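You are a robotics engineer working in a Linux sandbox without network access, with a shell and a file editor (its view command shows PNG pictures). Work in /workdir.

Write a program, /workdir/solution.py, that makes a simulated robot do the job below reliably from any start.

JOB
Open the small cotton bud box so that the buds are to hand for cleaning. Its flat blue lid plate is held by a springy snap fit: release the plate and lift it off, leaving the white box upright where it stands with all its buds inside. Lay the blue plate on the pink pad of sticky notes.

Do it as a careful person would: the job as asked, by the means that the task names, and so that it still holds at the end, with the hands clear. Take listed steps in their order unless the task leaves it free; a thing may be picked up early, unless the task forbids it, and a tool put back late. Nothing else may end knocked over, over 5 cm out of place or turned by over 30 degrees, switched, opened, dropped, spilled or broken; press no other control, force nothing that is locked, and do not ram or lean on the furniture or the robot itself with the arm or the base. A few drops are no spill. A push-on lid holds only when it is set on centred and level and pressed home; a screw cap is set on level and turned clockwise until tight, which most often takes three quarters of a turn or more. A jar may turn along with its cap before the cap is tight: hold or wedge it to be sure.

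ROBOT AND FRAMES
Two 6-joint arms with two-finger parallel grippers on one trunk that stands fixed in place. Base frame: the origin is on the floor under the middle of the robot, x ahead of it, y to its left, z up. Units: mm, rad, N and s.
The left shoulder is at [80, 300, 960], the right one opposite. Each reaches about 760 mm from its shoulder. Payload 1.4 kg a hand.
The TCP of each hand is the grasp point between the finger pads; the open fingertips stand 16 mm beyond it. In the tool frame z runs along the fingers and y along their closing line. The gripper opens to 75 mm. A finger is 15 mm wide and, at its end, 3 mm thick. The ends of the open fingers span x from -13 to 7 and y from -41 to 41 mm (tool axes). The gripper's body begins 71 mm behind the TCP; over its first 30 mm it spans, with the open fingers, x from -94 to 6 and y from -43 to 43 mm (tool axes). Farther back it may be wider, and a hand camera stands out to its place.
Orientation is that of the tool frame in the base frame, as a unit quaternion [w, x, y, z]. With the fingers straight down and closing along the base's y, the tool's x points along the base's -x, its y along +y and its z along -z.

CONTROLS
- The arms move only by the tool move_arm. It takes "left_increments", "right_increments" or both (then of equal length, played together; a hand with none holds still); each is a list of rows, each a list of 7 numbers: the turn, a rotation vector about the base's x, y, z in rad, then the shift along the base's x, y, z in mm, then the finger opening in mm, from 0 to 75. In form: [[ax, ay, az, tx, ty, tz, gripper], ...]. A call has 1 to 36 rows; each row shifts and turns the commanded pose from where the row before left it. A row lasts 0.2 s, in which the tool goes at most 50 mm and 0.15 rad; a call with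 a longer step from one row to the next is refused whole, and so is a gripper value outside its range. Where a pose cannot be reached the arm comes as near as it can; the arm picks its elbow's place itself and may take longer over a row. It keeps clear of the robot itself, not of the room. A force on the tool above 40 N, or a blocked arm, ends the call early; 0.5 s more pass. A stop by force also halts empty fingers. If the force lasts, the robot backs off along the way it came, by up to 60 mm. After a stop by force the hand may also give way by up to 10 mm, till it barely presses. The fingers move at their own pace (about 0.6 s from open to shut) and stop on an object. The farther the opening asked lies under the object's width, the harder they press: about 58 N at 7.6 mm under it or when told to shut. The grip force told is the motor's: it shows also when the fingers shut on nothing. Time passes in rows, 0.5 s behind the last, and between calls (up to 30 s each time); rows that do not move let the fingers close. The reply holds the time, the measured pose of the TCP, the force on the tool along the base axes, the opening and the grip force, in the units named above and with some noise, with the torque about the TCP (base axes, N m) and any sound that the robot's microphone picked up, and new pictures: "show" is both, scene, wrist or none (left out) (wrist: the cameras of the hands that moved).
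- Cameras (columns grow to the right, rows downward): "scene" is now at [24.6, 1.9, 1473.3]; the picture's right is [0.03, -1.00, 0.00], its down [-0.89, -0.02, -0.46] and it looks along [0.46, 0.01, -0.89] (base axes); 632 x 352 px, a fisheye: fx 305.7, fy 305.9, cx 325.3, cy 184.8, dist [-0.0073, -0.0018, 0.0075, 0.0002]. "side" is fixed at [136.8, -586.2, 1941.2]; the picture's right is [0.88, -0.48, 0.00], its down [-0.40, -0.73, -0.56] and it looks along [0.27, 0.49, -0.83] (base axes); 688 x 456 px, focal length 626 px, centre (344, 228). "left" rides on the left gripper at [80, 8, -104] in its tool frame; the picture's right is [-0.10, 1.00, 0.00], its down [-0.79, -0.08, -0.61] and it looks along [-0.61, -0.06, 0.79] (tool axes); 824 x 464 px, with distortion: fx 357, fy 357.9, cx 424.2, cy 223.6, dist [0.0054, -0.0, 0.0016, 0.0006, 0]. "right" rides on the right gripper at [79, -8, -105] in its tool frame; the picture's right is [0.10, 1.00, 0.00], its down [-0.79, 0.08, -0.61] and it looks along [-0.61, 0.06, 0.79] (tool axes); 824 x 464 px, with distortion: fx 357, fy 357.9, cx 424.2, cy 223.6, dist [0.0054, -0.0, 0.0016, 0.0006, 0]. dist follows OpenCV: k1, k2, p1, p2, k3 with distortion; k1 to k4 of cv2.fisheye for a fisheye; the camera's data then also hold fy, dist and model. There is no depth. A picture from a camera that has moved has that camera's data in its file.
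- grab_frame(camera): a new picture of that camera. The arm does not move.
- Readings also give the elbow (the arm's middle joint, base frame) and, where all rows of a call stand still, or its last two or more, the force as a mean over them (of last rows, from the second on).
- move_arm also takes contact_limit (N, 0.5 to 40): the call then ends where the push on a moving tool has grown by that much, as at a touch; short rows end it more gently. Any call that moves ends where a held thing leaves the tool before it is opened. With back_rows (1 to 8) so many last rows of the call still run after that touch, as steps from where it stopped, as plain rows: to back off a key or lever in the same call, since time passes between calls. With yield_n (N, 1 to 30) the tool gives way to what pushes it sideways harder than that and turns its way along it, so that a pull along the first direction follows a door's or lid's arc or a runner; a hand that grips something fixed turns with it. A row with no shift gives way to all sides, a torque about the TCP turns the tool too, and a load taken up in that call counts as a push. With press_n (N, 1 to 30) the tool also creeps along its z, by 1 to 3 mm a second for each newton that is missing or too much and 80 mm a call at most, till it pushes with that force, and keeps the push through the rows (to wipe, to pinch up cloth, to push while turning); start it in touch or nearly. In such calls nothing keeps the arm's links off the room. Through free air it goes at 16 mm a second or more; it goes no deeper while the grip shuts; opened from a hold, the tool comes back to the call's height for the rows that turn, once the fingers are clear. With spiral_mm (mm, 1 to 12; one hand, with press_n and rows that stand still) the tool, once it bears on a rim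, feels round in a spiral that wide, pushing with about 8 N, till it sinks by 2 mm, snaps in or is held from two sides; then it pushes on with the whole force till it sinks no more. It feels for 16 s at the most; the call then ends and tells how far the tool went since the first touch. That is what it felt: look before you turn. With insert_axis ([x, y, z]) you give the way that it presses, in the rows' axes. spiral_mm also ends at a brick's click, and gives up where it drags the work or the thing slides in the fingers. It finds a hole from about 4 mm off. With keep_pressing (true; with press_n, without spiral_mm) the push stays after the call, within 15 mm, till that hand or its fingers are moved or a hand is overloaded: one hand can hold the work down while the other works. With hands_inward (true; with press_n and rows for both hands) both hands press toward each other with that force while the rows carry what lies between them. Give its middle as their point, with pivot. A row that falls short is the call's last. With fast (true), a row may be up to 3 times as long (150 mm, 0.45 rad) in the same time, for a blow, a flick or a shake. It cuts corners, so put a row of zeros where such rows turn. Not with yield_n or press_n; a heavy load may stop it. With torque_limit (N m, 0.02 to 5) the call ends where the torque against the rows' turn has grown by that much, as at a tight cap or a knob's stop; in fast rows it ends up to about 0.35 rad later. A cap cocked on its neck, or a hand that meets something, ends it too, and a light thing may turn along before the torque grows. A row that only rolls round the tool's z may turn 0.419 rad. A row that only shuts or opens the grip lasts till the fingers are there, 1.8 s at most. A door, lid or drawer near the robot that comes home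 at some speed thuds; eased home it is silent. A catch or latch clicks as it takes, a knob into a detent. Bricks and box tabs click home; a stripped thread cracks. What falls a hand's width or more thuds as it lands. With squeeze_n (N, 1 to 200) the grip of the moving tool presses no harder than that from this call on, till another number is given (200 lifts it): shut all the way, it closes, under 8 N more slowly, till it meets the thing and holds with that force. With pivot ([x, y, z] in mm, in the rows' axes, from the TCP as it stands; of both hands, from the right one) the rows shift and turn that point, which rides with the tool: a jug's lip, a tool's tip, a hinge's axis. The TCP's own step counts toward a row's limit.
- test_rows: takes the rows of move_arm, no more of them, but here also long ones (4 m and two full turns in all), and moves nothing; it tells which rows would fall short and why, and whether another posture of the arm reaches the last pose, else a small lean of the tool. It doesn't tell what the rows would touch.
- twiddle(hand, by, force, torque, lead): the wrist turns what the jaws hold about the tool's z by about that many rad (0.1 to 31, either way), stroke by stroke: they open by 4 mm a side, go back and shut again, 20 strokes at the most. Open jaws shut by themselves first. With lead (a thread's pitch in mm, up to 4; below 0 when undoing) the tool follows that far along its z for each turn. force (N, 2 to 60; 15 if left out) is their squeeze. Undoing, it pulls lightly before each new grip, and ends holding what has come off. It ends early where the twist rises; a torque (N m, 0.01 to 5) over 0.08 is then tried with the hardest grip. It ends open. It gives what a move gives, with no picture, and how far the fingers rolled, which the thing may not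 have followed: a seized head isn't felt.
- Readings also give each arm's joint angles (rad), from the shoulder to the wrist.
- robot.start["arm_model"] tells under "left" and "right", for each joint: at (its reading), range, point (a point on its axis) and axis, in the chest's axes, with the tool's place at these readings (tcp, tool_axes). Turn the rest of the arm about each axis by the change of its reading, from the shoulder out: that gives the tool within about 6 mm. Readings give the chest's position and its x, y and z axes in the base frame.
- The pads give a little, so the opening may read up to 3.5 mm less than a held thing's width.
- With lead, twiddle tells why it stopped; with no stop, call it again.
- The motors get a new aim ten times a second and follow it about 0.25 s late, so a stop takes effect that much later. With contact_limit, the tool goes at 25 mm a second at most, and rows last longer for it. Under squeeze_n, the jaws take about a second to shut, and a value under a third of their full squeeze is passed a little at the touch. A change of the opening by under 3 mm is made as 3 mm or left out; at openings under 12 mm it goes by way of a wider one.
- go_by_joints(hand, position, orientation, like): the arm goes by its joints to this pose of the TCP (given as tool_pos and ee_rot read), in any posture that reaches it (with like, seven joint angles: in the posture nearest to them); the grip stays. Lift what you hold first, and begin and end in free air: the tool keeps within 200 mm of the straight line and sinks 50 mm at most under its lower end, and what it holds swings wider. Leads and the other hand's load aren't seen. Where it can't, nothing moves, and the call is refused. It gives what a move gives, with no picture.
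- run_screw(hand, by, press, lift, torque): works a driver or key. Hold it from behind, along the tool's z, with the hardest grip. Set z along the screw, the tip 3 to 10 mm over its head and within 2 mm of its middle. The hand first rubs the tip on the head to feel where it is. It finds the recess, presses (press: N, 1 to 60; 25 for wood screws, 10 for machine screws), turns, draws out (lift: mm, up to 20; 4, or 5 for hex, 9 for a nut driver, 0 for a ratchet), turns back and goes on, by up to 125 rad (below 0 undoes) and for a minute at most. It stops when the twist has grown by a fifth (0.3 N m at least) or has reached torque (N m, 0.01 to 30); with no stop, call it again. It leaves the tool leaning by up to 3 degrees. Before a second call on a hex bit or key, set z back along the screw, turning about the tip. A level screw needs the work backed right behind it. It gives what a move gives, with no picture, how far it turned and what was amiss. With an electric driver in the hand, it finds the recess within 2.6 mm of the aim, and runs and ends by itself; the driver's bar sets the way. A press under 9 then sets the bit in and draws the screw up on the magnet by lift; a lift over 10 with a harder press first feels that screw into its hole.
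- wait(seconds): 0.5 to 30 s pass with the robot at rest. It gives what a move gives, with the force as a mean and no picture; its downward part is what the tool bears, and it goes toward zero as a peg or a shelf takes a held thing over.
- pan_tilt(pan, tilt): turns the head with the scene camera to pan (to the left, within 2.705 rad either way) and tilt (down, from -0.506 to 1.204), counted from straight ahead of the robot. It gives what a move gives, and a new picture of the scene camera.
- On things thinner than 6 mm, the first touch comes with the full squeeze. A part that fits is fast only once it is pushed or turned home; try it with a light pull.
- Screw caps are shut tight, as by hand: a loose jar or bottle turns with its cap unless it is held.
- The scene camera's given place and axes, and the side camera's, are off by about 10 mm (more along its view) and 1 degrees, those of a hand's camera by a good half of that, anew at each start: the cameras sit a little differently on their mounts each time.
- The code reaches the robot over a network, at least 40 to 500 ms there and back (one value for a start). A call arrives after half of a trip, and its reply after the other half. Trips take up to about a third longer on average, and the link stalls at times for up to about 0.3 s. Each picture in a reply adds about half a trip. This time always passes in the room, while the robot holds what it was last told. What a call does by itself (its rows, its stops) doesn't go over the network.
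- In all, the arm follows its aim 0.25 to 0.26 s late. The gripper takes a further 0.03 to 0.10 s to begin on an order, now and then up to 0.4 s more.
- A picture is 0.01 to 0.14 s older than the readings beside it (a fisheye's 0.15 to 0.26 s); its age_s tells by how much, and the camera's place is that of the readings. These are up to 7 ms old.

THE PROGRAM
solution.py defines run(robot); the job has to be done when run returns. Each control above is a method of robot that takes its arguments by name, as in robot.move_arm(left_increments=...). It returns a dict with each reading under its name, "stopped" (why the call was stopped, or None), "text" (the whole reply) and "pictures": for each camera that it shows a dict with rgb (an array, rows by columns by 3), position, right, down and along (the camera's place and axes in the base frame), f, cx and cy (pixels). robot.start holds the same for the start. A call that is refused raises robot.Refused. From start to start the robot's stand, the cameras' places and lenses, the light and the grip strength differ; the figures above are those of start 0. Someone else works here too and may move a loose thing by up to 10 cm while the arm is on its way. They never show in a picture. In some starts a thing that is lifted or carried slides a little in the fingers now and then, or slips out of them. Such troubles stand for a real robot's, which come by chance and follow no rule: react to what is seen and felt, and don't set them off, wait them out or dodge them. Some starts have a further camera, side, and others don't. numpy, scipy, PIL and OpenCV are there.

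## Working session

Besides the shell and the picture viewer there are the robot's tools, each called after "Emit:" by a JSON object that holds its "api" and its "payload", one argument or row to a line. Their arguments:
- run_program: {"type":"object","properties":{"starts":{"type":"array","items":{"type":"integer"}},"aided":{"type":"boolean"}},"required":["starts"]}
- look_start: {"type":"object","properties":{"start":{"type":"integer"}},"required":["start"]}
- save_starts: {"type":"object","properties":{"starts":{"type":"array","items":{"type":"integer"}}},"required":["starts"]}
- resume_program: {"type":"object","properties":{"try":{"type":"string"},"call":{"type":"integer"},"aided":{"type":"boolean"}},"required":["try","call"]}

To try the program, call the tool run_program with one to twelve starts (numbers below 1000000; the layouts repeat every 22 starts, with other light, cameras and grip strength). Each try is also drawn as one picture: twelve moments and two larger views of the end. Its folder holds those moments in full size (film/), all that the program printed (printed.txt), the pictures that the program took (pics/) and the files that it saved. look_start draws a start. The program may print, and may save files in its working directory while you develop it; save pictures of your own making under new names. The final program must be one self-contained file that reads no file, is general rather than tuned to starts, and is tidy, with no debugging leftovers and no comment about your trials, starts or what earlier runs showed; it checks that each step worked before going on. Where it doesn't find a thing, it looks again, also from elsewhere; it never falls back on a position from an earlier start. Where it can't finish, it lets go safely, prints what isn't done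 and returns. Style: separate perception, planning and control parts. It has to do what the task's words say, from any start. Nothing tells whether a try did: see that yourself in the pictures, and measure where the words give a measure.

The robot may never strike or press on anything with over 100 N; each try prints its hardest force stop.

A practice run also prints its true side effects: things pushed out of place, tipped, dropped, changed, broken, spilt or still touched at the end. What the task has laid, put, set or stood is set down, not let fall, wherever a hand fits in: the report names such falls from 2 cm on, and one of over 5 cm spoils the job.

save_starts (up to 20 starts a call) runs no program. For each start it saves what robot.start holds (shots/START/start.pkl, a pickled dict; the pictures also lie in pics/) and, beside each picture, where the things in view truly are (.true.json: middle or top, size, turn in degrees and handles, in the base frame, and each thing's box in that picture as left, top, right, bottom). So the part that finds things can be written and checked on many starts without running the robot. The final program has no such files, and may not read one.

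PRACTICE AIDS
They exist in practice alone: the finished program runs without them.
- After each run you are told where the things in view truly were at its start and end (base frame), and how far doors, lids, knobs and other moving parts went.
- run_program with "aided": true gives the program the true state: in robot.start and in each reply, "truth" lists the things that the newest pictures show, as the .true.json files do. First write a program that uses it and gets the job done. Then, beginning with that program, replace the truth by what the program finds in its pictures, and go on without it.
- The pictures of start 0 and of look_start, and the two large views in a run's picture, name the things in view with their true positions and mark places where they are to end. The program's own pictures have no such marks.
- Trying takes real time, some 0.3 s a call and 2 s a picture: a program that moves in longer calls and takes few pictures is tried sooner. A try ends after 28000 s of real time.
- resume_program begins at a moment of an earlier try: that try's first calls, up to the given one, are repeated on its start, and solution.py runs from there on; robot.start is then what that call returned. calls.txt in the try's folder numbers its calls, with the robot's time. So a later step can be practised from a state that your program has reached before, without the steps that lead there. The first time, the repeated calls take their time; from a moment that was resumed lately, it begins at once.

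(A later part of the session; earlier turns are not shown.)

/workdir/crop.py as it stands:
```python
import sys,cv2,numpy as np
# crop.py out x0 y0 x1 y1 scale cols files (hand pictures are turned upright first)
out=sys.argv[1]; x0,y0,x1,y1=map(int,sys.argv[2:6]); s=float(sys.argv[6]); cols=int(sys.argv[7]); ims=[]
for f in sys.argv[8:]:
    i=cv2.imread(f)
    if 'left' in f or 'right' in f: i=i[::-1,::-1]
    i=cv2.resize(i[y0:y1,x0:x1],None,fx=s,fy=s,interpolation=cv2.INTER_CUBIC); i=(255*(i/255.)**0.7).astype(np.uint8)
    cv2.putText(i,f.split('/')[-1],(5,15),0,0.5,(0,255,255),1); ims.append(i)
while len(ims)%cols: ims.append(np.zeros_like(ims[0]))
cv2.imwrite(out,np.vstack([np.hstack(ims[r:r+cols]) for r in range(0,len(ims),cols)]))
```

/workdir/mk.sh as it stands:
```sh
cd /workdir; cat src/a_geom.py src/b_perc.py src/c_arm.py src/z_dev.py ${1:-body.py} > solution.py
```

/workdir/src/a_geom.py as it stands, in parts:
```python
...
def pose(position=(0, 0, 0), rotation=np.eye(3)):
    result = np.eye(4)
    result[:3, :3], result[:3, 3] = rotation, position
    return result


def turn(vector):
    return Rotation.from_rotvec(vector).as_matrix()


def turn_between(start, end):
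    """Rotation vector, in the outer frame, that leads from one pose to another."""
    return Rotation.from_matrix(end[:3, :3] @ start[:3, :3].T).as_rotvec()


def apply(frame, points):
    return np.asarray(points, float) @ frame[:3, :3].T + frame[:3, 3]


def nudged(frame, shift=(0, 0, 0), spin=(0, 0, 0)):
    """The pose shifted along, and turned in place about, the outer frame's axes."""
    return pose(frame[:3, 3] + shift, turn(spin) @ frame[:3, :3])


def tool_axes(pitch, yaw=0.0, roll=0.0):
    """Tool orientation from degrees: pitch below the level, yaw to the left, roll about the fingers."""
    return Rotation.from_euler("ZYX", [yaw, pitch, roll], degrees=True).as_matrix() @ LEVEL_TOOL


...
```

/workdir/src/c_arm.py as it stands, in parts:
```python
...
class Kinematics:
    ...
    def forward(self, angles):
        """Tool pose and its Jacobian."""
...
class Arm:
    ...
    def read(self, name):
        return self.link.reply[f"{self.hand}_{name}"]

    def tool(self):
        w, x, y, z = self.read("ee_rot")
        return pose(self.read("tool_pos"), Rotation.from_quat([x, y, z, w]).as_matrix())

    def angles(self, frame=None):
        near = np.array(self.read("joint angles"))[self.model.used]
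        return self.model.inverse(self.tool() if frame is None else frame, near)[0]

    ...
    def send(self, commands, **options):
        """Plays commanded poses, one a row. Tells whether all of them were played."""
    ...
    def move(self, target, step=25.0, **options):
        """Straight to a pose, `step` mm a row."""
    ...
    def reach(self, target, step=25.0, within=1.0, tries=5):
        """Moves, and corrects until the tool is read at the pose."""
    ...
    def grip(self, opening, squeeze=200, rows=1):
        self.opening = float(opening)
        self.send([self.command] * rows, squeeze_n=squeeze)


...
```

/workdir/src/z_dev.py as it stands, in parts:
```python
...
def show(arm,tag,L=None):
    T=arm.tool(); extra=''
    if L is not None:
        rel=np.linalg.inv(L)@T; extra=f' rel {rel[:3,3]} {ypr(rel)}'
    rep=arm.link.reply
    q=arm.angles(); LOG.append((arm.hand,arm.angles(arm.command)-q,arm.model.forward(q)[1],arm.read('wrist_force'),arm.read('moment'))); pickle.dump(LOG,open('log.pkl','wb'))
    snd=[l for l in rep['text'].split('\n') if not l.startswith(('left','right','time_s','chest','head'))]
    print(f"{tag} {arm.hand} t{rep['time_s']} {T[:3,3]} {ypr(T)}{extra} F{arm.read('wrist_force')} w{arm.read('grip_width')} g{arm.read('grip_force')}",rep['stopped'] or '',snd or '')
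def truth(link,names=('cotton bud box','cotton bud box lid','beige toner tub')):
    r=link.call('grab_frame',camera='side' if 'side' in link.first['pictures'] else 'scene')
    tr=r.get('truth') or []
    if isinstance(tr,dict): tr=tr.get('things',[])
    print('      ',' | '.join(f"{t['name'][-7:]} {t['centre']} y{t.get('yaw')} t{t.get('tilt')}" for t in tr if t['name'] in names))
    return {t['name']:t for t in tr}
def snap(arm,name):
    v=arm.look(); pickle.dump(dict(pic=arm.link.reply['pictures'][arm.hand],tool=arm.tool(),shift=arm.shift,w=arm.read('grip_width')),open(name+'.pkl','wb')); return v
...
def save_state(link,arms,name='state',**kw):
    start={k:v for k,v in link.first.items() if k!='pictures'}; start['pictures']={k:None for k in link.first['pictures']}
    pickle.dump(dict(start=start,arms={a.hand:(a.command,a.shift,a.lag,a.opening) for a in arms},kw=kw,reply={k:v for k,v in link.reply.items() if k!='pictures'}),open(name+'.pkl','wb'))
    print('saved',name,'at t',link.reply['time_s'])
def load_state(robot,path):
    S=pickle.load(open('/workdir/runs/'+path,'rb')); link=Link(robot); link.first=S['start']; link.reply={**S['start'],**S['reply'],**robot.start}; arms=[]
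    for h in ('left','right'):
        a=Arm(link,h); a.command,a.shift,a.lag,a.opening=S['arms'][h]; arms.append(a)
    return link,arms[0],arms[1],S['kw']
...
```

Emit:
{"api": "resume_program", "payload": {
  "try": "016_start0",
  "call": 102,
  "aided": true
}}

```text
start 0: the program ran to its end; ended at 161 s after 49 calls; force stops 0; side effects: toner box/cap is still touched; cotton bud box/cap is still touched; picture: runs/017_start0/film.png
truly, at the start (base frame, mm): cotton bud box middle [680.0, 70.0, 921.0], turned 0.0 degrees; black USB plug middle [543.0, 243.0, 804.0], turned -59.0 degrees; black USB lead middle [568.0, 411.0, 802.0]; sticky notes middle [530.0, 70.0, 805.0], turned 0.0 degrees; second white USB plug middle [644.0, 489.0, 804.0], turned -23.0 degrees; white USB lead middle [524.0, 605.0, 809.0]; toner tub lid middle [680.0, 70.0, 907.0], turned 0.0 degrees; cotton bud box lid middle [680.0, 70.0, 932.0], turned 0.0 degrees; beige toner tub middle [680.0, 70.0, 853.0], turned 0.0 degrees; inspection lamp middle [600.0, 623.0, 955.0], turned 20.0 degrees; second black USB plug middle [786.0, 334.0, 804.0], turned -42.0 degrees; dark grey laptop middle [564.0, 280.0, 521.0], turned -90.0 degrees; black laptop lid middle [568.0, 242.0, 510.0], turned to -0.0 degrees (shut 0.0, open 135.0); black laptop middle [568.0, 242.0, 497.0], turned -91.0 degrees
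truly, at the end (base frame, mm): cotton bud box middle [690.0, 84.0, 924.0], turned 2.0 degrees; toner tub lid middle [673.0, 81.0, 907.0], turned -2.0 degrees; cotton bud box lid middle [691.0, 83.0, 934.0], turned 2.0 degrees; beige toner tub middle [673.0, 81.0, 853.0], turned -2.0 degrees; sticky notes middle [530.0, 70.0, 805.0], turned 0.0 degrees; black USB plug middle [543.0, 243.0, 804.0], turned -59.0 degrees; pen pot middle [860.0, 250.0, 849.0], turned 0.0 degrees; second black USB plug middle [786.0, 334.0, 804.0], turned -42.0 degrees; black USB lead middle [568.0, 411.0, 802.0]; second white USB plug middle [644.0, 489.0, 804.0], turned -23.0 degrees; glue gun middle [632.0, -29.0, 505.0], turned 0.0 degrees
truly, parts that move: black laptop lid turns from 0 (shut) to 135 (open) degrees: -0 at the start, -0 to -0 on the way, -0 at the end
start left t101.4 [645.3  60.2 930.7] [13.2  1.2 -8.8] rel [-36.8  -6.6 -18.5] [14.7  1.3 -3.5] F[-5.0, 2.4, 7.9] w65.1 g56.9  ['heard: pop']
       bud box [703.0, 67.0, 923.0] y5.0 t4 | box lid [704.0, 68.0, 934.0] y4.0 t4 | ner tub [691.0, 69.0, 853.0] y-2.0 t0
relaxed left t102.5 [645.5  60.3 930.7] [13.2  1.  -8.8] rel [-36.6  -6.5 -18.5] [14.7  1.1 -3.5] F[-4.5, 0.6, 7.1] w65.1 g56.8  
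       bud box [703.0, 67.0, 923.0] y5.0 t4 | box lid [705.0, 67.0, 934.0] y4.0 t4 | ner tub [691.0, 69.0, 853.0] y-2.0 t0
open left t104.0 [645.7  58.4 930.9] [13.5  0.3 -8.9] rel [-36.4  -8.4 -18.4] [15.1  0.5 -3.6] F[-4.6, 1.7, 7.7] w75.0 g0.0  ['heard: snap']
       bud box [705.0, 68.0, 921.0] y5.0 t0 | box lid [706.0, 68.0, 932.0] y4.0 t0 | ner tub [691.0, 71.0, 853.0] y-3.0 t0
back left t106.2 [630.1  61.3 932.2] [15.9 -0.1 -8. ] rel [-51.9  -5.3 -16.5] [17.4  0.2 -2.8] F[4.9, -2.3, 4.3] w75.0 g0.0  
       bud box [705.0, 68.0, 921.0] y5.0 t0 | box lid [706.0, 68.0, 932.0] y4.0 t0 | ner tub [691.0, 71.0, 853.0] y-3.0 t0
   lid v [704.1  62.8 947. ] [-5.1 -2.   4.3]
   lid al [706.6  66.2 946.4] [-4.9 -2.   4.5]
   lid al [707.1  66.9 947.9] [-4.8 -2.   4.5]
   lid al [705.6  64.8 947.9] [-4.9 -2.1  4.4]
   lid al [706.6  66.8 947.3] [-5.  -2.   4.5]
aligned left t140.5 [626.7  60.  932.1] [20.2  2.8 -5.4] rel [-80.6   0.8 -12.6] [22.1  0.2  0. ] F[-3.4, 2.0, 2.2] w75.0 g0.0  ['taken']
in left t154.6 [678.1  68.1 933.5] [20.1  3.6 -3.6] rel [-28.7   4.7 -12.5] [21.9  1.   1.8] F[-7.1, 3.5, 0.6] w74.9 g0.0  
       bud box [712.0, 71.0, 921.0] y2.0 t0 | box lid [713.0, 71.0, 932.0] y2.0 t0 | ner tub [692.0, 72.0, 853.0] y-2.0 t0
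grip left t156.3 [678.2  68.1 933.6] [20.   3.5 -3.7] rel [-28.6   4.7 -12.4] [21.8  0.9  1.7] F[-3.9, 2.6, 0.9] w68.1 g12.6  
       bud box [712.0, 73.0, 921.0] y1.0 t0 | box lid [713.0, 72.0, 932.0] y1.0 t0 | ner tub [692.0, 72.0, 853.0] y-2.0 t0
lift left t158.6 [671.7  72.4 935.1] [23.4  4.3 -1.8] rel [-34.7   9.4 -10.3] [25.2  2.1  3.7] F[2.5, -0.4, 0.2] w68.0 g11.6  
       bud box [705.0, 76.0, 922.0] y1.0 t2 | box lid [706.0, 76.0, 933.0] y1.0 t2 | ner tub [688.0, 74.0, 853.0] y-3.0 t0
lift left t160.8 [655.8  77.6 935.2] [27.1  5.5 -0.4] rel [-50.1  15.8  -9.2] [28.8  3.7  5.4] F[5.8, -2.2, 1.2] w67.9 g12.1  
       bud box [690.0, 84.0, 924.0] y2.0 t4 | box lid [691.0, 83.0, 934.0] y2.0 t4 | ner tub [673.0, 81.0, 853.0] y-2.0 t0
```

```bash
cd /workdir; cat > body.py <<'E'
def run(robot):
    link,A,B,kw=load_state(robot,'014_start0/state.pkl'); LA=kw['LA']
    A.reach(LA@pose((-61.5,0,-15),tool_axes(9)),2,0.7)
    B.reach(pose((680,70,934))@pose((-28,-80,32),tool_axes(20,66)),10,3)
    A.reach(LA@pose((-61.5,0,-17),tool_axes(9)),1,0.7,2)
    A.grip(55,12,rows=3); show(A,'grip',LA); snap(B,'o3'); truth(link)
    A.grip(55,40,rows=3); show(A,'grip',LA); truth(link)
    save_state(link,(A,B),LA=LA)
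E
sh mk.sh
```

```text
(no output)
```

Emit:
{"api": "resume_program", "payload": {
  "try": "014_start0",
  "call": 43,
  "aided": true
}}

```text
start 0: the program ran to its end; ended at 60 s after 12 calls; force stops 0; side effects: cotton bud box is still touched; picture: runs/018_start0/film.png
truly, at the start (base frame, mm): cotton bud box middle [680.0, 70.0, 921.0], turned 0.0 degrees; black USB plug middle [543.0, 243.0, 804.0], turned -59.0 degrees; black USB lead middle [568.0, 411.0, 802.0]; sticky notes middle [530.0, 70.0, 805.0], turned 0.0 degrees; second white USB plug middle [644.0, 489.0, 804.0], turned -23.0 degrees; white USB lead middle [524.0, 605.0, 809.0]; toner tub lid middle [680.0, 70.0, 907.0], turned 0.0 degrees; cotton bud box lid middle [680.0, 70.0, 932.0], turned 0.0 degrees; beige toner tub middle [680.0, 70.0, 853.0], turned 0.0 degrees; inspection lamp middle [600.0, 623.0, 955.0], turned 20.0 degrees; second black USB plug middle [786.0, 334.0, 804.0], turned -42.0 degrees; dark grey laptop middle [564.0, 280.0, 521.0], turned -90.0 degrees; black laptop lid middle [568.0, 242.0, 510.0], turned to -0.0 degrees (shut 0.0, open 135.0); black laptop middle [568.0, 242.0, 497.0], turned -91.0 degrees
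truly, at the end (base frame, mm): cotton bud box middle [680.0, 69.0, 921.0], turned 1.0 degrees; cotton bud box lid middle [680.0, 69.0, 932.0], turned 1.0 degrees; toner tub lid middle [680.0, 70.0, 907.0], turned 0.0 degrees; beige toner tub middle [680.0, 70.0, 853.0], turned 0.0 degrees; sticky notes middle [530.0, 70.0, 805.0], turned 0.0 degrees; pen pot middle [860.0, 250.0, 849.0], turned 0.0 degrees; second black USB plug middle [786.0, 334.0, 804.0], turned -42.0 degrees; black USB lead middle [568.0, 411.0, 802.0]; glue gun middle [632.0, -29.0, 505.0], turned 0.0 degrees; second white USB plug middle [644.0, 489.0, 804.0], turned -23.0 degrees; black laptop lid middle [568.0, 242.0, 510.0], turned to -0.0 degrees (shut 0.0, open 135.0)
truly, parts that move: black laptop lid turns from 0 (shut) to 135 (open) degrees: -0 at the start, -0 to -0 on the way, -0 at the end
grip left t58.7 [620.1  65.  932.6] [ 7.3  0.3 -5.2] rel [-61.8  -1.5 -15.5] [ 8.9 -0.1 -0.1] F[1.8, -0.8, -0.5] w65.7 g14.9  
       bud box [680.0, 69.0, 921.0] y1.0 t0 | box lid [680.0, 69.0, 932.0] y1.0 t0 | ner tub [680.0, 70.0, 853.0] y0.0 t0
grip left t60.1 [619.9  64.8 932.5] [ 7.3  0.3 -5.2] rel [-62.   -1.7 -15.6] [ 8.9 -0.1 -0.1] F[1.7, -0.4, -0.3] w65.3 g37.9  
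       bud box [680.0, 69.0, 921.0] y1.0 t0 | box lid [680.0, 69.0, 932.0] y1.0 t0 | ner tub [680.0, 70.0, 853.0] y0.0 t0
saved state at t 60.1
```

```bash
cd /workdir; tail -1 runs/018_start0/calls.txt; cat >> src/z_dev.py <<'E'
def about(T,point,spin):
    p=apply(T,point); R=turn(spin); return pose(p+R@(T[:3,3]-p),R@T[:3,:3])
def push(arm,target,force,moment=(0,0,0),rows=3,**o):
    q=arm.angles(target); J=arm.model.forward(q)[1]
    give=(J[:3].T@np.array(force)/1000+J[3:].T@np.array(moment))/arm.STIFFNESS
    start,end=arm.angles(arm.command),q+arm.lag.mean(0)+give
    ok=arm.send([arm.model.forward(start+(end-start)*(i+1)/rows)[0] for i in range(rows)],**o)
    print('   cmd-meas',arm.command[:3,3]-arm.tool()[:3,3],np.degrees(turn_between(arm.tool(),arm.command)),'M',arm.read('moment'))
    return ok
E
cat > body.py <<'E'
def run(robot):
    link,A,B,kw=load_state(robot,'018_start0/state.pkl'); LA=kw['LA']
    T0=A.tool(); side=LA[:3,1]
    for i in range(1,11):
        f=min(0.8*i,5)
        ok=push(A,about(T0,(0,0,13),side*np.radians(2*i)),(0,0,-f),side*f*0.1); show(A,f'f{f:.1f} d{2*i}',LA); truth(link); snap(B,'o')
        if not ok: break
E
sh mk.sh
```

```text
55 60.2 s grab_frame
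```

Emit:
{"api": "resume_program", "payload": {
  "try": "018_start0",
  "call": 55,
  "aided": true
}}

```text
start 0: the program ran to its end; ended at 74 s after 30 calls; force stops 0; side effects: cotton bud box is still touched; cotton bud box/cap is still touched; picture: runs/019_start0/film.png
truly, at the start (base frame, mm): cotton bud box middle [680.0, 70.0, 921.0], turned 0.0 degrees; black USB plug middle [543.0, 243.0, 804.0], turned -59.0 degrees; black USB lead middle [568.0, 411.0, 802.0]; sticky notes middle [530.0, 70.0, 805.0], turned 0.0 degrees; second white USB plug middle [644.0, 489.0, 804.0], turned -23.0 degrees; white USB lead middle [524.0, 605.0, 809.0]; toner tub lid middle [680.0, 70.0, 907.0], turned 0.0 degrees; cotton bud box lid middle [680.0, 70.0, 932.0], turned 0.0 degrees; beige toner tub middle [680.0, 70.0, 853.0], turned 0.0 degrees; inspection lamp middle [600.0, 623.0, 955.0], turned 20.0 degrees; second black USB plug middle [786.0, 334.0, 804.0], turned -42.0 degrees; dark grey laptop middle [564.0, 280.0, 521.0], turned -90.0 degrees; black laptop lid middle [568.0, 242.0, 510.0], turned to -0.0 degrees (shut 0.0, open 135.0); black laptop middle [568.0, 242.0, 497.0], turned -91.0 degrees
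truly, at the end (base frame, mm): cotton bud box middle [679.0, 69.0, 927.0], turned 1.0 degrees; cotton bud box lid middle [682.0, 69.0, 938.0], turned 1.0 degrees; toner tub lid middle [678.0, 70.0, 907.0], turned 1.0 degrees; beige toner tub middle [678.0, 70.0, 853.0], turned 1.0 degrees; sticky notes middle [530.0, 70.0, 805.0], turned 0.0 degrees; black USB plug middle [543.0, 243.0, 804.0], turned -59.0 degrees; pen pot middle [860.0, 250.0, 849.0], turned 0.0 degrees; second black USB plug middle [786.0, 334.0, 804.0], turned -42.0 degrees; black USB lead middle [568.0, 411.0, 802.0]; glue gun middle [632.0, -29.0, 505.0], turned 0.0 degrees; second white USB plug middle [644.0, 489.0, 804.0], turned -23.0 degrees
truly, parts that move: black laptop lid turns from 0 (shut) to 135 (open) degrees: -0 at the start, -0 to -0 on the way, -0 at the end
 64.1 936.5] [12.   0.3 -5.2] rel [-59.3  -2.8 -11.7] [13.6  0.2  0. ] F[1.4, -0.7, 2.6] w65.3 g38.5  
       bud box [681.0, 68.0, 924.0] y1.0 t4 | box lid [682.0, 68.0, 934.0] y1.0 t4 | ner tub [680.0, 70.0, 853.0] y0.0 t0
   cmd-meas [-16.8   8.  -40.7] [ 3.6  7.9 -0.5] M [0.08, -0.43, -0.1]
f3.2 d8 left t65.6 [621.6  64.  935.3] [14.5 -0.3 -5.1] rel [-60.2  -2.7 -12.9] [16.  -0.1  0.1] F[-0.2, 1.1, 1.9] w65.3 g38.7  
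       bud box [681.0, 68.0, 923.0] y1.0 t3 | box lid [682.0, 69.0, 933.0] y1.0 t3 | ner tub [680.0, 70.0, 853.0] y0.0 t0
   cmd-meas [-21.8  10.  -48.1] [ 4.3  9.4 -0.5] M [0.04, -0.48, -0.04]
f4.0 d10 left t67.0 [621.4  63.9 933.5] [16.7 -0.7 -5. ] rel [-60.5  -2.7 -14.7] [18.3 -0.3  0.3] F[-2.4, 1.7, 3.0] w65.3 g38.6  ['heard: pop']
       bud box [680.0, 68.0, 922.0] y1.0 t2 | box lid [681.0, 69.0, 933.0] y1.0 t2 | ner tub [680.0, 70.0, 853.0] y0.0 t0
   cmd-meas [-27.7  12.5 -57.2] [ 5.1 11.1 -0.9] M [0.04, -0.52, 0.0]
f4.8 d12 left t68.3 [621.7  63.5 933.9] [18.9 -0.8 -5.1] rel [-60.2  -3.1 -14.3] [20.5 -0.1  0.2] F[1.4, -2.1, 4.1] w65.3 g39.3  
       bud box [680.0, 68.0, 923.0] y1.0 t2 | box lid [682.0, 68.0, 933.0] y2.0 t2 | ner tub [680.0, 70.0, 853.0] y0.0 t0
   cmd-meas [-30.1  12.4 -59.6] [ 5.1 11.7 -1. ] M [0.02, -0.55, 0.03]
f5.0 d14 left t69.7 [622.2  64.2 935.2] [20.7 -0.9 -5.1] rel [-59.6  -2.5 -13. ] [22.3 -0.1  0.3] F[-1.2, -0.3, 3.2] w65.3 g38.3  
       bud box [680.0, 68.0, 923.0] y1.0 t3 | box lid [682.0, 68.0, 934.0] y1.0 t3 | ner tub [680.0, 70.0, 853.0] y0.0 t0
   cmd-meas [-30.8  12.3 -60.6] [ 4.9 11.8 -1.1] M [0.1, -0.56, 0.11]
f5.0 d16 left t71.1 [622.4  64.4 937.5] [22.5 -1.  -5.2] rel [-59.4  -2.5 -10.7] [24.1 -0.   0.3] F[-0.2, -1.3, 4.3] w65.3 g38.3  
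       bud box [680.0, 68.0, 924.0] y1.0 t5 | box lid [682.0, 68.0, 935.0] y1.0 t5 | ner tub [679.0, 70.0, 853.0] y0.0 t0
   cmd-meas [-30.9  12.  -61.8] [ 4.7 12.1 -1. ] M [0.07, -0.58, 0.09]
f5.0 d18 left t72.5 [622.1  64.7 940.1] [24.1 -1.3 -5.2] rel [-59.6  -2.5  -8.1] [25.7 -0.1  0.3] F[-1.7, 0.6, 4.0] w65.3 g38.6  
       bud box [680.0, 69.0, 926.0] y1.0 t6 | box lid [682.0, 69.0, 936.0] y1.0 t6 | ner tub [679.0, 70.0, 853.0] y0.0 t0
   cmd-meas [-31.   11.7 -63.3] [ 4.6 12.1 -0.8] M [0.14, -0.52, 0.01]
f5.0 d20 left t73.9 [621.9  65.  943. ] [26.1 -1.8 -5.4] rel [-59.7  -2.4  -5.1] [27.8 -0.4  0.2] F[-3.1, 1.1, 5.0] w65.3 g38.8  
       bud box [679.0, 69.0, 927.0] y1.0 t8 | box lid [682.0, 69.0, 938.0] y1.0 t8 | ner tub [678.0, 70.0, 853.0] y1.0 t0
```

```bash
cd /workdir; P=runs/019_start0/pics; python3 crop.py m0.png 230 290 560 430 2.4 2 $(ls $P/*right.png | sed -n '1p;3p;4p;5p;7p;10p'); head -12 runs/019_start0/printed.txt | cut -c1-170; sed -n '56,72p' runs/019_start0/calls.txt | tr '\n' ';'
cat > body.py <<'E'
def run(robot):
    link,A,B,kw=load_state(robot,'018_start0/state.pkl'); LA=kw['LA']
    T0=A.tool(); side=LA[:3,1]
    for d,f in [(2,.8),(4,1.6),(6,2.4),(8,3.2),(10,4),(11,4.5),(9,4.5),(7,4.5),(5,4),(3,3),(2,2),(1,1),(0,0)]:
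        ok=push(A,about(T0,(0,0,13),side*np.radians(d)),(0,0,-f),side*f*0.1*(d/11)); show(A,f'f{f:.1f} d{d}',LA); truth(link)
    A.grip(75,rows=3); show(A,'open',LA); truth(link)
E
sh mk.sh
```

```text
   cmd-meas [-4.8  1.6 -8.9] [ 1.1  2.9 -0.2] M [0.02, -0.25, 0.01]
f0.8 d2 left t61.4 [622.   65.3 933.3] [ 8.2  0.5 -5.2] rel [-59.9  -1.3 -14.8] [ 9.8  0.1 -0.1] F[0.3, -0.1, 0.8] w65.3 g38.4  
       bud box [681.0, 69.0, 921.0] y1.0 t1 | box lid [681.0, 69.0, 932.0] y1.0 t1 | ner tub [680.0, 70.0, 853.0] y0.0 t0
   cmd-meas [ -8.7   2.9 -21. ] [ 2.   4.7 -0.2] M [0.08, -0.34, 0.0]
f1.6 d4 left t62.8 [622.3  65.5 935.2] [10.2  0.2 -5.2] rel [-59.5  -1.2 -12.9] [11.7 -0.  -0. ] F[-0.8, 1.0, -0.4] w65.3 g38.7  
       bud box [681.0, 68.0, 923.0] y1.0 t3 | box lid [681.0, 68.0, 934.0] y1.0 t3 | ner tub [680.0, 70.0, 853.0] y0.0 t0
   cmd-meas [-13.1   6.  -32.3] [ 2.8  6.6 -0.7] M [0.09, -0.32, -0.02]
f2.4 d6 left t64.2 [622.5  64.1 936.5] [12.   0.3 -5.2] rel [-59.3  -2.8 -11.7] [13.6  0.2  0. ] F[1.4, -0.7, 2.6] w65.3 g38.5  
       bud box [681.0, 68.0, 924.0] y1.0 t4 | box lid [682.0, 68.0, 934.0] y1.0 t4 | ner tub [680.0, 70.0, 853.0] y0.0 t0
   cmd-meas [-16.8   8.  -40.7] [ 3.6  7.9 -0.5] M [0.08, -0.43, -0.1]
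f3.2 d8 left t65.6 [621.6  64.  935.3] [14.5 -0.3 -5.1] rel [-60.2  -2.7 -12.9] [16.  -0.1  0.1] F[-0.2, 1.1, 1.9] w65.3 g38.7  
       bud box [681.0, 68.0, 923.0] y1.0 t3 | box lid [682.0, 69.0, 933.0] y1.0 t3 | ner tub [680.0, 70.0, 853.0] y0.0 t0
56 61.4 s move_arm;57 61.5 s grab_frame;58 61.6 s grab_frame;59 62.8 s move_arm;60 62.9 s grab_frame;61 63.0 s grab_frame;62 64.2 s move_arm;63 64.3 s grab_frame;64 64.4 s grab_frame;65 65.6 s move_arm;66 65.6 s grab_frame;67 65.7 s grab_frame;68 67.0 s move_arm;69 67.0 s grab_frame;70 67.1 s grab_frame;71 68.3 s move_arm;72 68.4 s grab_frame;
```

View /workdir/m0.png

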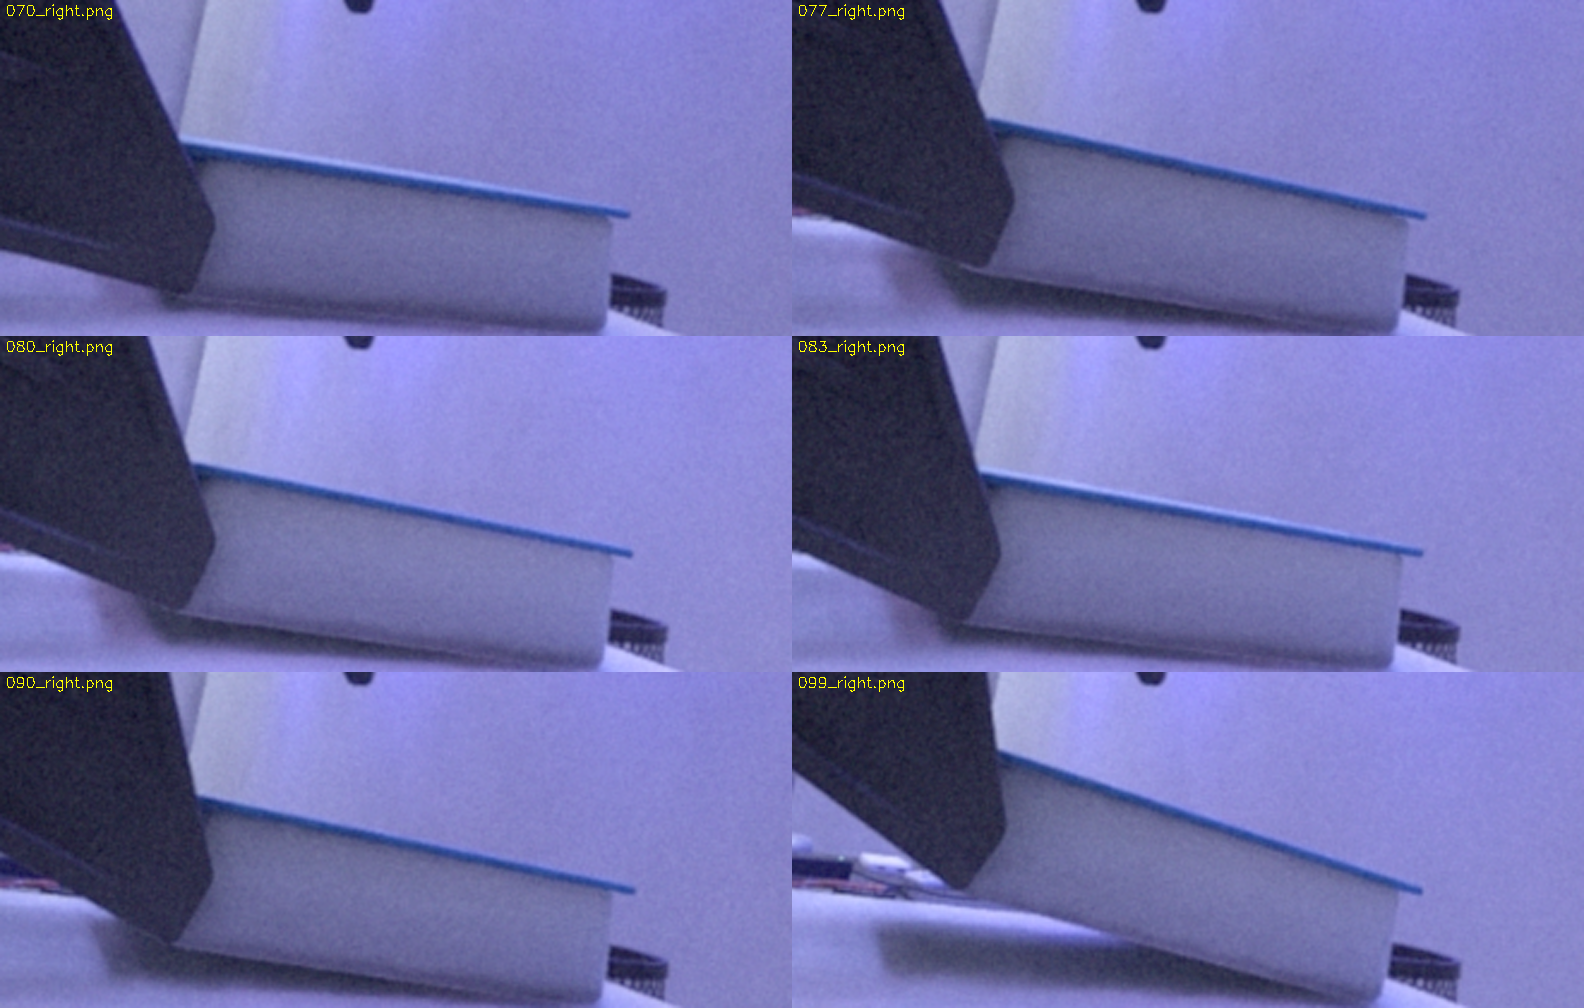

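Emit:
{"api": "resume_program", "payload": {
  "try": "018_start0",
  "call": 55,
  "aided": true
}}

```text
start 0: the program ran to its end; ended at 78 s after 28 calls; force stops 0; side effects: none; picture: runs/020_start0/film.png
truly, at the start (base frame, mm): cotton bud box middle [680.0, 70.0, 921.0], turned 0.0 degrees; black USB plug middle [543.0, 243.0, 804.0], turned -59.0 degrees; black USB lead middle [568.0, 411.0, 802.0]; sticky notes middle [530.0, 70.0, 805.0], turned 0.0 degrees; second white USB plug middle [644.0, 489.0, 804.0], turned -23.0 degrees; white USB lead middle [524.0, 605.0, 809.0]; toner tub lid middle [680.0, 70.0, 907.0], turned 0.0 degrees; cotton bud box lid middle [680.0, 70.0, 932.0], turned 0.0 degrees; beige toner tub middle [680.0, 70.0, 853.0], turned 0.0 degrees; inspection lamp middle [600.0, 623.0, 955.0], turned 20.0 degrees; second black USB plug middle [786.0, 334.0, 804.0], turned -42.0 degrees; dark grey laptop middle [564.0, 280.0, 521.0], turned -90.0 degrees; black laptop lid middle [568.0, 242.0, 510.0], turned to -0.0 degrees (shut 0.0, open 135.0); black laptop middle [568.0, 242.0, 497.0], turned -91.0 degrees
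truly, at the end (base frame, mm): cotton bud box middle [682.0, 71.0, 921.0], turned 3.0 degrees; toner tub lid middle [680.0, 70.0, 907.0], turned 0.0 degrees; cotton bud box lid middle [683.0, 71.0, 932.0], turned 3.0 degrees; beige toner tub middle [680.0, 70.0, 853.0], turned 0.0 degrees; sticky notes middle [530.0, 70.0, 805.0], turned 0.0 degrees; pen pot middle [860.0, 250.0, 849.0], turned 0.0 degrees; second black USB plug middle [786.0, 334.0, 804.0], turned -42.0 degrees; black USB lead middle [568.0, 411.0, 802.0]; glue gun middle [632.0, -29.0, 505.0], turned 0.0 degrees; second white USB plug middle [644.0, 489.0, 804.0], turned -23.0 degrees
truly, parts that move: black laptop lid turns from 0 (shut) to 135 (open) degrees: -0 at the start, -0 to -0 on the way, -0 at the end
 y0.0 t0
   cmd-meas [-23.1  10.2 -51.2] [ 4.7  9.1 -0.4] M [0.07, -0.37, 0.02]
f4.5 d9 left t69.1 [621.3  64.6 932. ] [16.7 -0.7 -5. ] rel [-60.6  -1.8 -16.1] [18.3 -0.3  0.3] F[3.2, -2.3, 3.0] w65.3 g38.3  
       bud box [680.0, 69.0, 921.0] y1.0 t1 | box lid [681.0, 69.0, 932.0] y1.0 t1 | ner tub [680.0, 70.0, 853.0] y0.0 t0
   cmd-meas [-19.3  10.8 -48.5] [ 4.6  7.9 -0.1] M [0.01, 0.0, -0.06]
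f4.5 d7 left t70.4 [619.4  63.6 930.5] [15.4 -0.7 -4.9] rel [-62.6  -2.7 -17.6] [17.  -0.5  0.3] F[3.7, -2.5, 5.0] w65.3 g38.5  
       bud box [679.0, 69.0, 921.0] y1.0 t0 | box lid [680.0, 69.0, 932.0] y1.0 t1 | ner tub [679.0, 70.0, 853.0] y0.0 t0
   cmd-meas [-14.5   8.9 -41.6] [4.  6.  0.4] M [0.02, 0.04, -0.04]
f4.0 d5 left t71.7 [618.7  64.  930.6] [14.  -0.8 -4.9] rel [-63.3  -2.3 -17.5] [15.6 -0.7  0.3] F[1.7, 0.2, 5.1] w65.3 g38.0  
       bud box [678.0, 69.0, 922.0] y1.0 t2 | box lid [679.0, 69.0, 933.0] y1.0 t2 | ner tub [679.0, 70.0, 853.0] y0.0 t0
   cmd-meas [ -8.3   6.  -29.4] [2.8 4.  0.3] M [0.01, 0.1, 0.07]
f3.0 d3 left t73.0 [618.1  64.6 930.7] [11.8 -0.3 -4.8] rel [-63.8  -1.7 -17.3] [13.4 -0.3  0.3] F[0.9, 0.3, 4.1] w65.3 g38.3  
       bud box [678.0, 70.0, 924.0] y1.0 t4 | box lid [678.0, 70.0, 935.0] y2.0 t4 | ner tub [679.0, 70.0, 853.0] y0.0 t0
   cmd-meas [ -4.5   4.  -18.8] [1.7 2.2 0.2] M [-0.01, 0.08, -0.05]
f2.0 d2 left t74.2 [618.4  64.7 931.6] [10.6  0.1 -4.8] rel [-63.5  -1.6 -16.4] [12.2 -0.   0.4] F[3.8, -1.1, 1.5] w65.3 g38.3  
       bud box [678.0, 70.0, 925.0] y2.0 t5 | box lid [678.0, 70.0, 936.0] y2.0 t5 | ner tub [680.0, 70.0, 853.0] y0.0 t0
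   cmd-meas [-2.7 -0.3 -8.1] [0.6 0.6 0.1] M [0.01, 0.12, 0.04]
f1.0 d1 left t75.5 [620.1  67.3 932.1] [ 9.4  0.4 -4.7] rel [-61.8   0.9 -15.7] [11.   0.2  0.5] F[3.4, -2.4, 1.4] w65.3 g38.3  
       bud box [679.0, 71.0, 926.0] y2.0 t6 | box lid [679.0, 71.0, 937.0] y2.0 t6 | ner tub [680.0, 70.0, 853.0] y0.0 t0
   cmd-meas [ 0.3 -0.3 -1.2] [ 0.  -0.3  0.2] M [0.0, 0.08, -0.03]
f0.0 d0 left t76.8 [619.9  65.9 936.1] [ 7.6  0.5 -5.2] rel [-61.9  -0.9 -11.9] [ 9.2  0.  -0. ] F[1.1, -0.5, 1.6] w65.3 g38.7  
       bud box [679.0, 71.0, 931.0] y2.0 t8 | box lid [679.0, 71.0, 942.0] y2.0 t8 | ner tub [680.0, 70.0, 853.0] y0.0 t0
open left t78.2 [620.7  65.7 938. ] [ 7.2  0.4 -5.4] rel [-61.   -1.3 -10. ] [ 8.7 -0.1 -0.3] F[1.3, 0.6, 1.6] w75.0 g0.1  ['heard: snap']
       bud box [682.0, 71.0, 921.0] y3.0 t0 | box lid [683.0, 71.0, 932.0] y3.0 t0 | ner tub [680.0, 70.0, 853.0] y0.0 t0
```

```bash
cd /workdir; head -18 runs/020_start0/printed.txt | cut -c1-170 | grep -v cmd; sed -n '56,72p' runs/020_start0/calls.txt | tr '\n' ';'
cat > body.py <<'E'
def run(robot):
    link,A,B,kw=load_state(robot,'018_start0/state.pkl'); LA=kw['LA']
    T0=A.tool(); side=LA[:3,1]
    for d,f,m in [(2,.8,1),(4,1.6,1),(6,2.4,1),(8,3.2,1),(10,4,1),(11,4.5,1),(9,4.5,.7),(9,3.5,.3),(9,2.5,0),(9,1.5,0)]:
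        ok=push(A,about(T0,(0,0,13),side*np.radians(d)),(0,0,-f),side*f*0.1*m); show(A,f'f{f:.1f} d{d}',LA); truth(link)
    for sq in (15,6,2):
        A.grip(55,sq,rows=3); show(A,'ease',LA); truth(link)
    A.grip(70,2,rows=3); show(A,'open',LA); truth(link)
    A.grip(75,2,rows=3); show(A,'open',LA); truth(link)
    A.reach(LA@pose((-60,0,0),tool_axes(18)),3); show(A,'up',LA); truth(link)
    save_state(link,(A,B),LA=LA)
    A.reach(LA@pose((-26,0,1),tool_axes(20)),3); show(A,'in',LA); truth(link)
    A.grip(55,10,rows=3); show(A,'grip',LA); truth(link)
    A.move(nudged(A.tool(),(0,0,12)),2); show(A,'lift',LA); truth(link); snap(B,'o')
E
sh mk.sh
```

```text
f0.8 d2 left t61.4 [621.5  65.6 933.6] [ 8.5  0.4 -5.2] rel [-60.4  -1.  -14.4] [10.1  0.1 -0. ] F[-2.9, 1.8, 0.8] w65.3 g38.4  
       bud box [681.0, 69.0, 922.0] y1.0 t1 | box lid [681.0, 69.0, 932.0] y1.0 t1 | ner tub [680.0, 70.0, 853.0] y0.0 t0
f1.6 d4 left t62.7 [622.4  66.  934.8] [ 9.8  0.4 -5.2] rel [-59.4  -0.7 -13.2] [11.4  0.1 -0. ] F[-1.2, -0.1, 0.2] w65.3 g38.5  
       bud box [681.0, 69.0, 923.0] y1.0 t2 | box lid [682.0, 69.0, 933.0] y1.0 t2 | ner tub [680.0, 70.0, 853.0] y0.0 t0
f2.4 d6 left t64.0 [623.1  65.2 936.5] [11.8  0.4 -5.2] rel [-58.7  -1.7 -11.6] [13.3  0.4  0. ] F[-1.5, 0.2, 0.7] w65.3 g38.1  
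       bud box [681.0, 68.0, 924.0] y1.0 t4 | box lid [682.0, 68.0, 934.0] y1.0 t4 | ner tub [680.0, 70.0, 853.0] y0.0 t0
f3.2 d8 left t65.3 [623.   65.5 936.3] [13.9 -0.2 -5.2] rel [-58.8  -1.4 -11.8] [15.5 -0.1  0.1] F[-0.2, -1.0, 1.3] w65.3 g38.7  ['heard: pop']
       bud box [681.0, 69.0, 924.0] y1.0 t4 | box lid [682.0, 69.0, 934.0] y1.0 t4 | ner tub [680.0, 70.0, 853.0] y0.0 t0
f4.0 d10 left t66.6 [621.8  64.5 933.7] [16.7 -0.5 -5.1] rel [-60.1  -2.1 -14.4] [18.3 -0.1  0.2] F[0.7, -0.4, 2.6] w65.3 g38.0  
       bud box [680.0, 69.0, 922.0] y1.0 t2 | box lid [682.0, 69.0, 933.0] y2.0 t2 | ner tub [680.0, 70.0, 853.0] y0.0 t0
f4.5 d11 left t67.8 [621.8  64.  933.9] [18.1 -0.4 -5.1] rel [-60.1  -2.6 -14.3] [19.7  0.2  0.3] F[0.6, -0.3, 2.8] w65.3 g38.5  
       bud box [680.0, 69.0, 922.0] y1.0 t2 | box lid [682.0, 69.0, 933.0] y2.0 t2 | ner tub [680.0, 70.0, 853.0] y0.0 t0
56 61.4 s move_arm;57 61.5 s grab_frame;58 62.7 s move_arm;59 62.8 s grab_frame;60 64.0 s move_arm;61 64.1 s grab_frame;62 65.3 s move_arm;63 65.3 s grab_frame;64 66.6 s move_arm;65 66.6 s grab_frame;66 67.8 s move_arm;67 67.9 s grab_frame;68 69.1 s move_arm;69 69.2 s grab_frame;70 70.4 s move_arm;71 70.5 s grab_frame;72 71.7 s move_arm;
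```

Emit:
{"api": "resume_program", "payload": {
  "try": "018_start0",
  "call": 55,
  "aided": true
}}

```text
start 0: the program ran to its end; ended at 93 s after 43 calls; force stops 0; side effects: cotton bud box/cap is still touched; picture: runs/021_start0/film.png
truly, at the start (base frame, mm): cotton bud box middle [680.0, 70.0, 921.0], turned 0.0 degrees; black USB plug middle [543.0, 243.0, 804.0], turned -59.0 degrees; black USB lead middle [568.0, 411.0, 802.0]; sticky notes middle [530.0, 70.0, 805.0], turned 0.0 degrees; second white USB plug middle [644.0, 489.0, 804.0], turned -23.0 degrees; white USB lead middle [524.0, 605.0, 809.0]; toner tub lid middle [680.0, 70.0, 907.0], turned 0.0 degrees; cotton bud box lid middle [680.0, 70.0, 932.0], turned 0.0 degrees; beige toner tub middle [680.0, 70.0, 853.0], turned 0.0 degrees; inspection lamp middle [600.0, 623.0, 955.0], turned 20.0 degrees; second black USB plug middle [786.0, 334.0, 804.0], turned -42.0 degrees; dark grey laptop middle [564.0, 280.0, 521.0], turned -90.0 degrees; black laptop lid middle [568.0, 242.0, 510.0], turned to -0.0 degrees (shut 0.0, open 135.0); black laptop middle [568.0, 242.0, 497.0], turned -91.0 degrees
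truly, at the end (base frame, mm): cotton bud box middle [679.0, 72.0, 929.0], turned 1.0 degrees; cotton bud box lid middle [680.0, 72.0, 940.0], turned 1.0 degrees; toner tub lid middle [680.0, 71.0, 907.0], turned 0.0 degrees; beige toner tub middle [680.0, 71.0, 853.0], turned 0.0 degrees; sticky notes middle [530.0, 70.0, 805.0], turned 0.0 degrees; black USB plug middle [543.0, 243.0, 804.0], turned -59.0 degrees; pen pot middle [860.0, 250.0, 849.0], turned 0.0 degrees; second black USB plug middle [786.0, 334.0, 804.0], turned -42.0 degrees; black USB lead middle [568.0, 411.0, 802.0]; second white USB plug middle [644.0, 489.0, 804.0], turned -23.0 degrees; glue gun middle [632.0, -29.0, 505.0], turned 0.0 degrees
truly, parts that move: black laptop lid turns from 0 (shut) to 135 (open) degrees: -0 at the start, -0 to -0 on the way, -0 at the end
 t73.0 [621.1  64.  933.4] [16.3 -0.4 -5.1] rel [-60.8  -2.6 -14.8] [17.9 -0.   0.2] F[-0.8, 1.6, -2.4] w65.3 g38.3  
       bud box [679.0, 68.0, 921.0] y1.0 t0 | box lid [681.0, 69.0, 932.0] y1.0 t1 | ner tub [680.0, 70.0, 853.0] y0.0 t0
ease left t74.3 [621.5  64.7 933.1] [16.3 -0.5 -5.1] rel [-60.4  -1.8 -15. ] [17.9 -0.1  0.2] F[0.3, 0.6, 0.1] w65.7 g18.9  
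       bud box [679.0, 68.0, 921.0] y1.0 t0 | box lid [681.0, 69.0, 932.0] y1.0 t1 | ner tub [680.0, 70.0, 853.0] y0.0 t0
ease left t75.6 [621.1  64.2 932.9] [16.3 -0.4 -5. ] rel [-60.8  -2.3 -15.3] [17.9  0.   0.3] F[-0.2, 0.3, -0.2] w65.8 g7.1  
       bud box [679.0, 68.0, 921.0] y1.0 t0 | box lid [681.0, 69.0, 932.0] y2.0 t1 | ner tub [680.0, 70.0, 853.0] y0.0 t0
ease left t76.9 [621.2  64.5 932.8] [16.3 -0.4 -5. ] rel [-60.7  -2.  -15.3] [17.9  0.   0.3] F[1.6, -1.0, 0.3] w65.9 g6.2  
       bud box [679.0, 69.0, 921.0] y1.0 t0 | box lid [680.0, 69.0, 932.0] y2.0 t1 | ner tub [680.0, 70.0, 853.0] y0.0 t0
open left t78.2 [621.   64.4 932.6] [16.4 -0.5 -4.8] rel [-60.9  -2.1 -15.5] [18.  -0.1  0.5] F[1.8, -1.1, 0.8] w69.9 g0.0  ['heard: snap']
       bud box [680.0, 69.0, 921.0] y1.0 t0 | box lid [681.0, 69.0, 932.0] y2.0 t0 | ner tub [680.0, 71.0, 853.0] y0.0 t0
open left t79.6 [621.1  64.4 932.6] [16.4 -0.5 -4.8] rel [-60.8  -2.1 -15.5] [18.  -0.1  0.5] F[2.3, -0.8, 1.5] w74.9 g0.0  
       bud box [680.0, 69.0, 921.0] y1.0 t0 | box lid [681.0, 69.0, 932.0] y2.0 t0 | ner tub [680.0, 71.0, 853.0] y0.0 t0
up left t83.7 [621.7  67.7 948.7] [16.3 -0.3 -5.2] rel [-59.7  -0.2   0.8] [17.9  0.   0.1] F[2.9, -2.5, -0.5] w74.9 g0.1  
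       bud box [680.0, 69.0, 921.0] y1.0 t0 | box lid [681.0, 69.0, 932.0] y2.0 t0 | ner tub [680.0, 71.0, 853.0] y0.0 t0
saved state at t 83.7
in left t88.9 [655.2  68.8 950.6] [18.6 -0.3 -5.2] rel [-26.2   0.    1.8] [20.1  0.3  0.2] F[3.6, -1.7, 1.4] w74.9 g0.1  
       bud box [680.0, 69.0, 921.0] y1.0 t0 | box lid [681.0, 69.0, 932.0] y2.0 t0 | ner tub [680.0, 71.0, 853.0] y0.0 t0
grip left t90.8 [655.1  68.9 950.6] [18.6 -0.2 -5.1] rel [-26.3   0.1   1.8] [20.1  0.4  0.2] F[2.2, -1.6, 1.1] w67.5 g11.9  
       bud box [680.0, 71.0, 921.0] y1.0 t0 | box lid [681.0, 71.0, 932.0] y1.0 t0 | ner tub [680.0, 71.0, 853.0] y0.0 t0
lift left t93.1 [654.5  70.  959.9] [19.1 -0.1 -4.9] rel [-26.6   0.4  11.2] [20.7  0.6  0.5] F[0.0, 0.0, -3.0] w67.5 g11.8  
       bud box [679.0, 72.0, 929.0] y1.0 t1 | box lid [680.0, 72.0, 939.0] y1.0 t1 | ner tub [680.0, 71.0, 853.0] y0.0 t0
```

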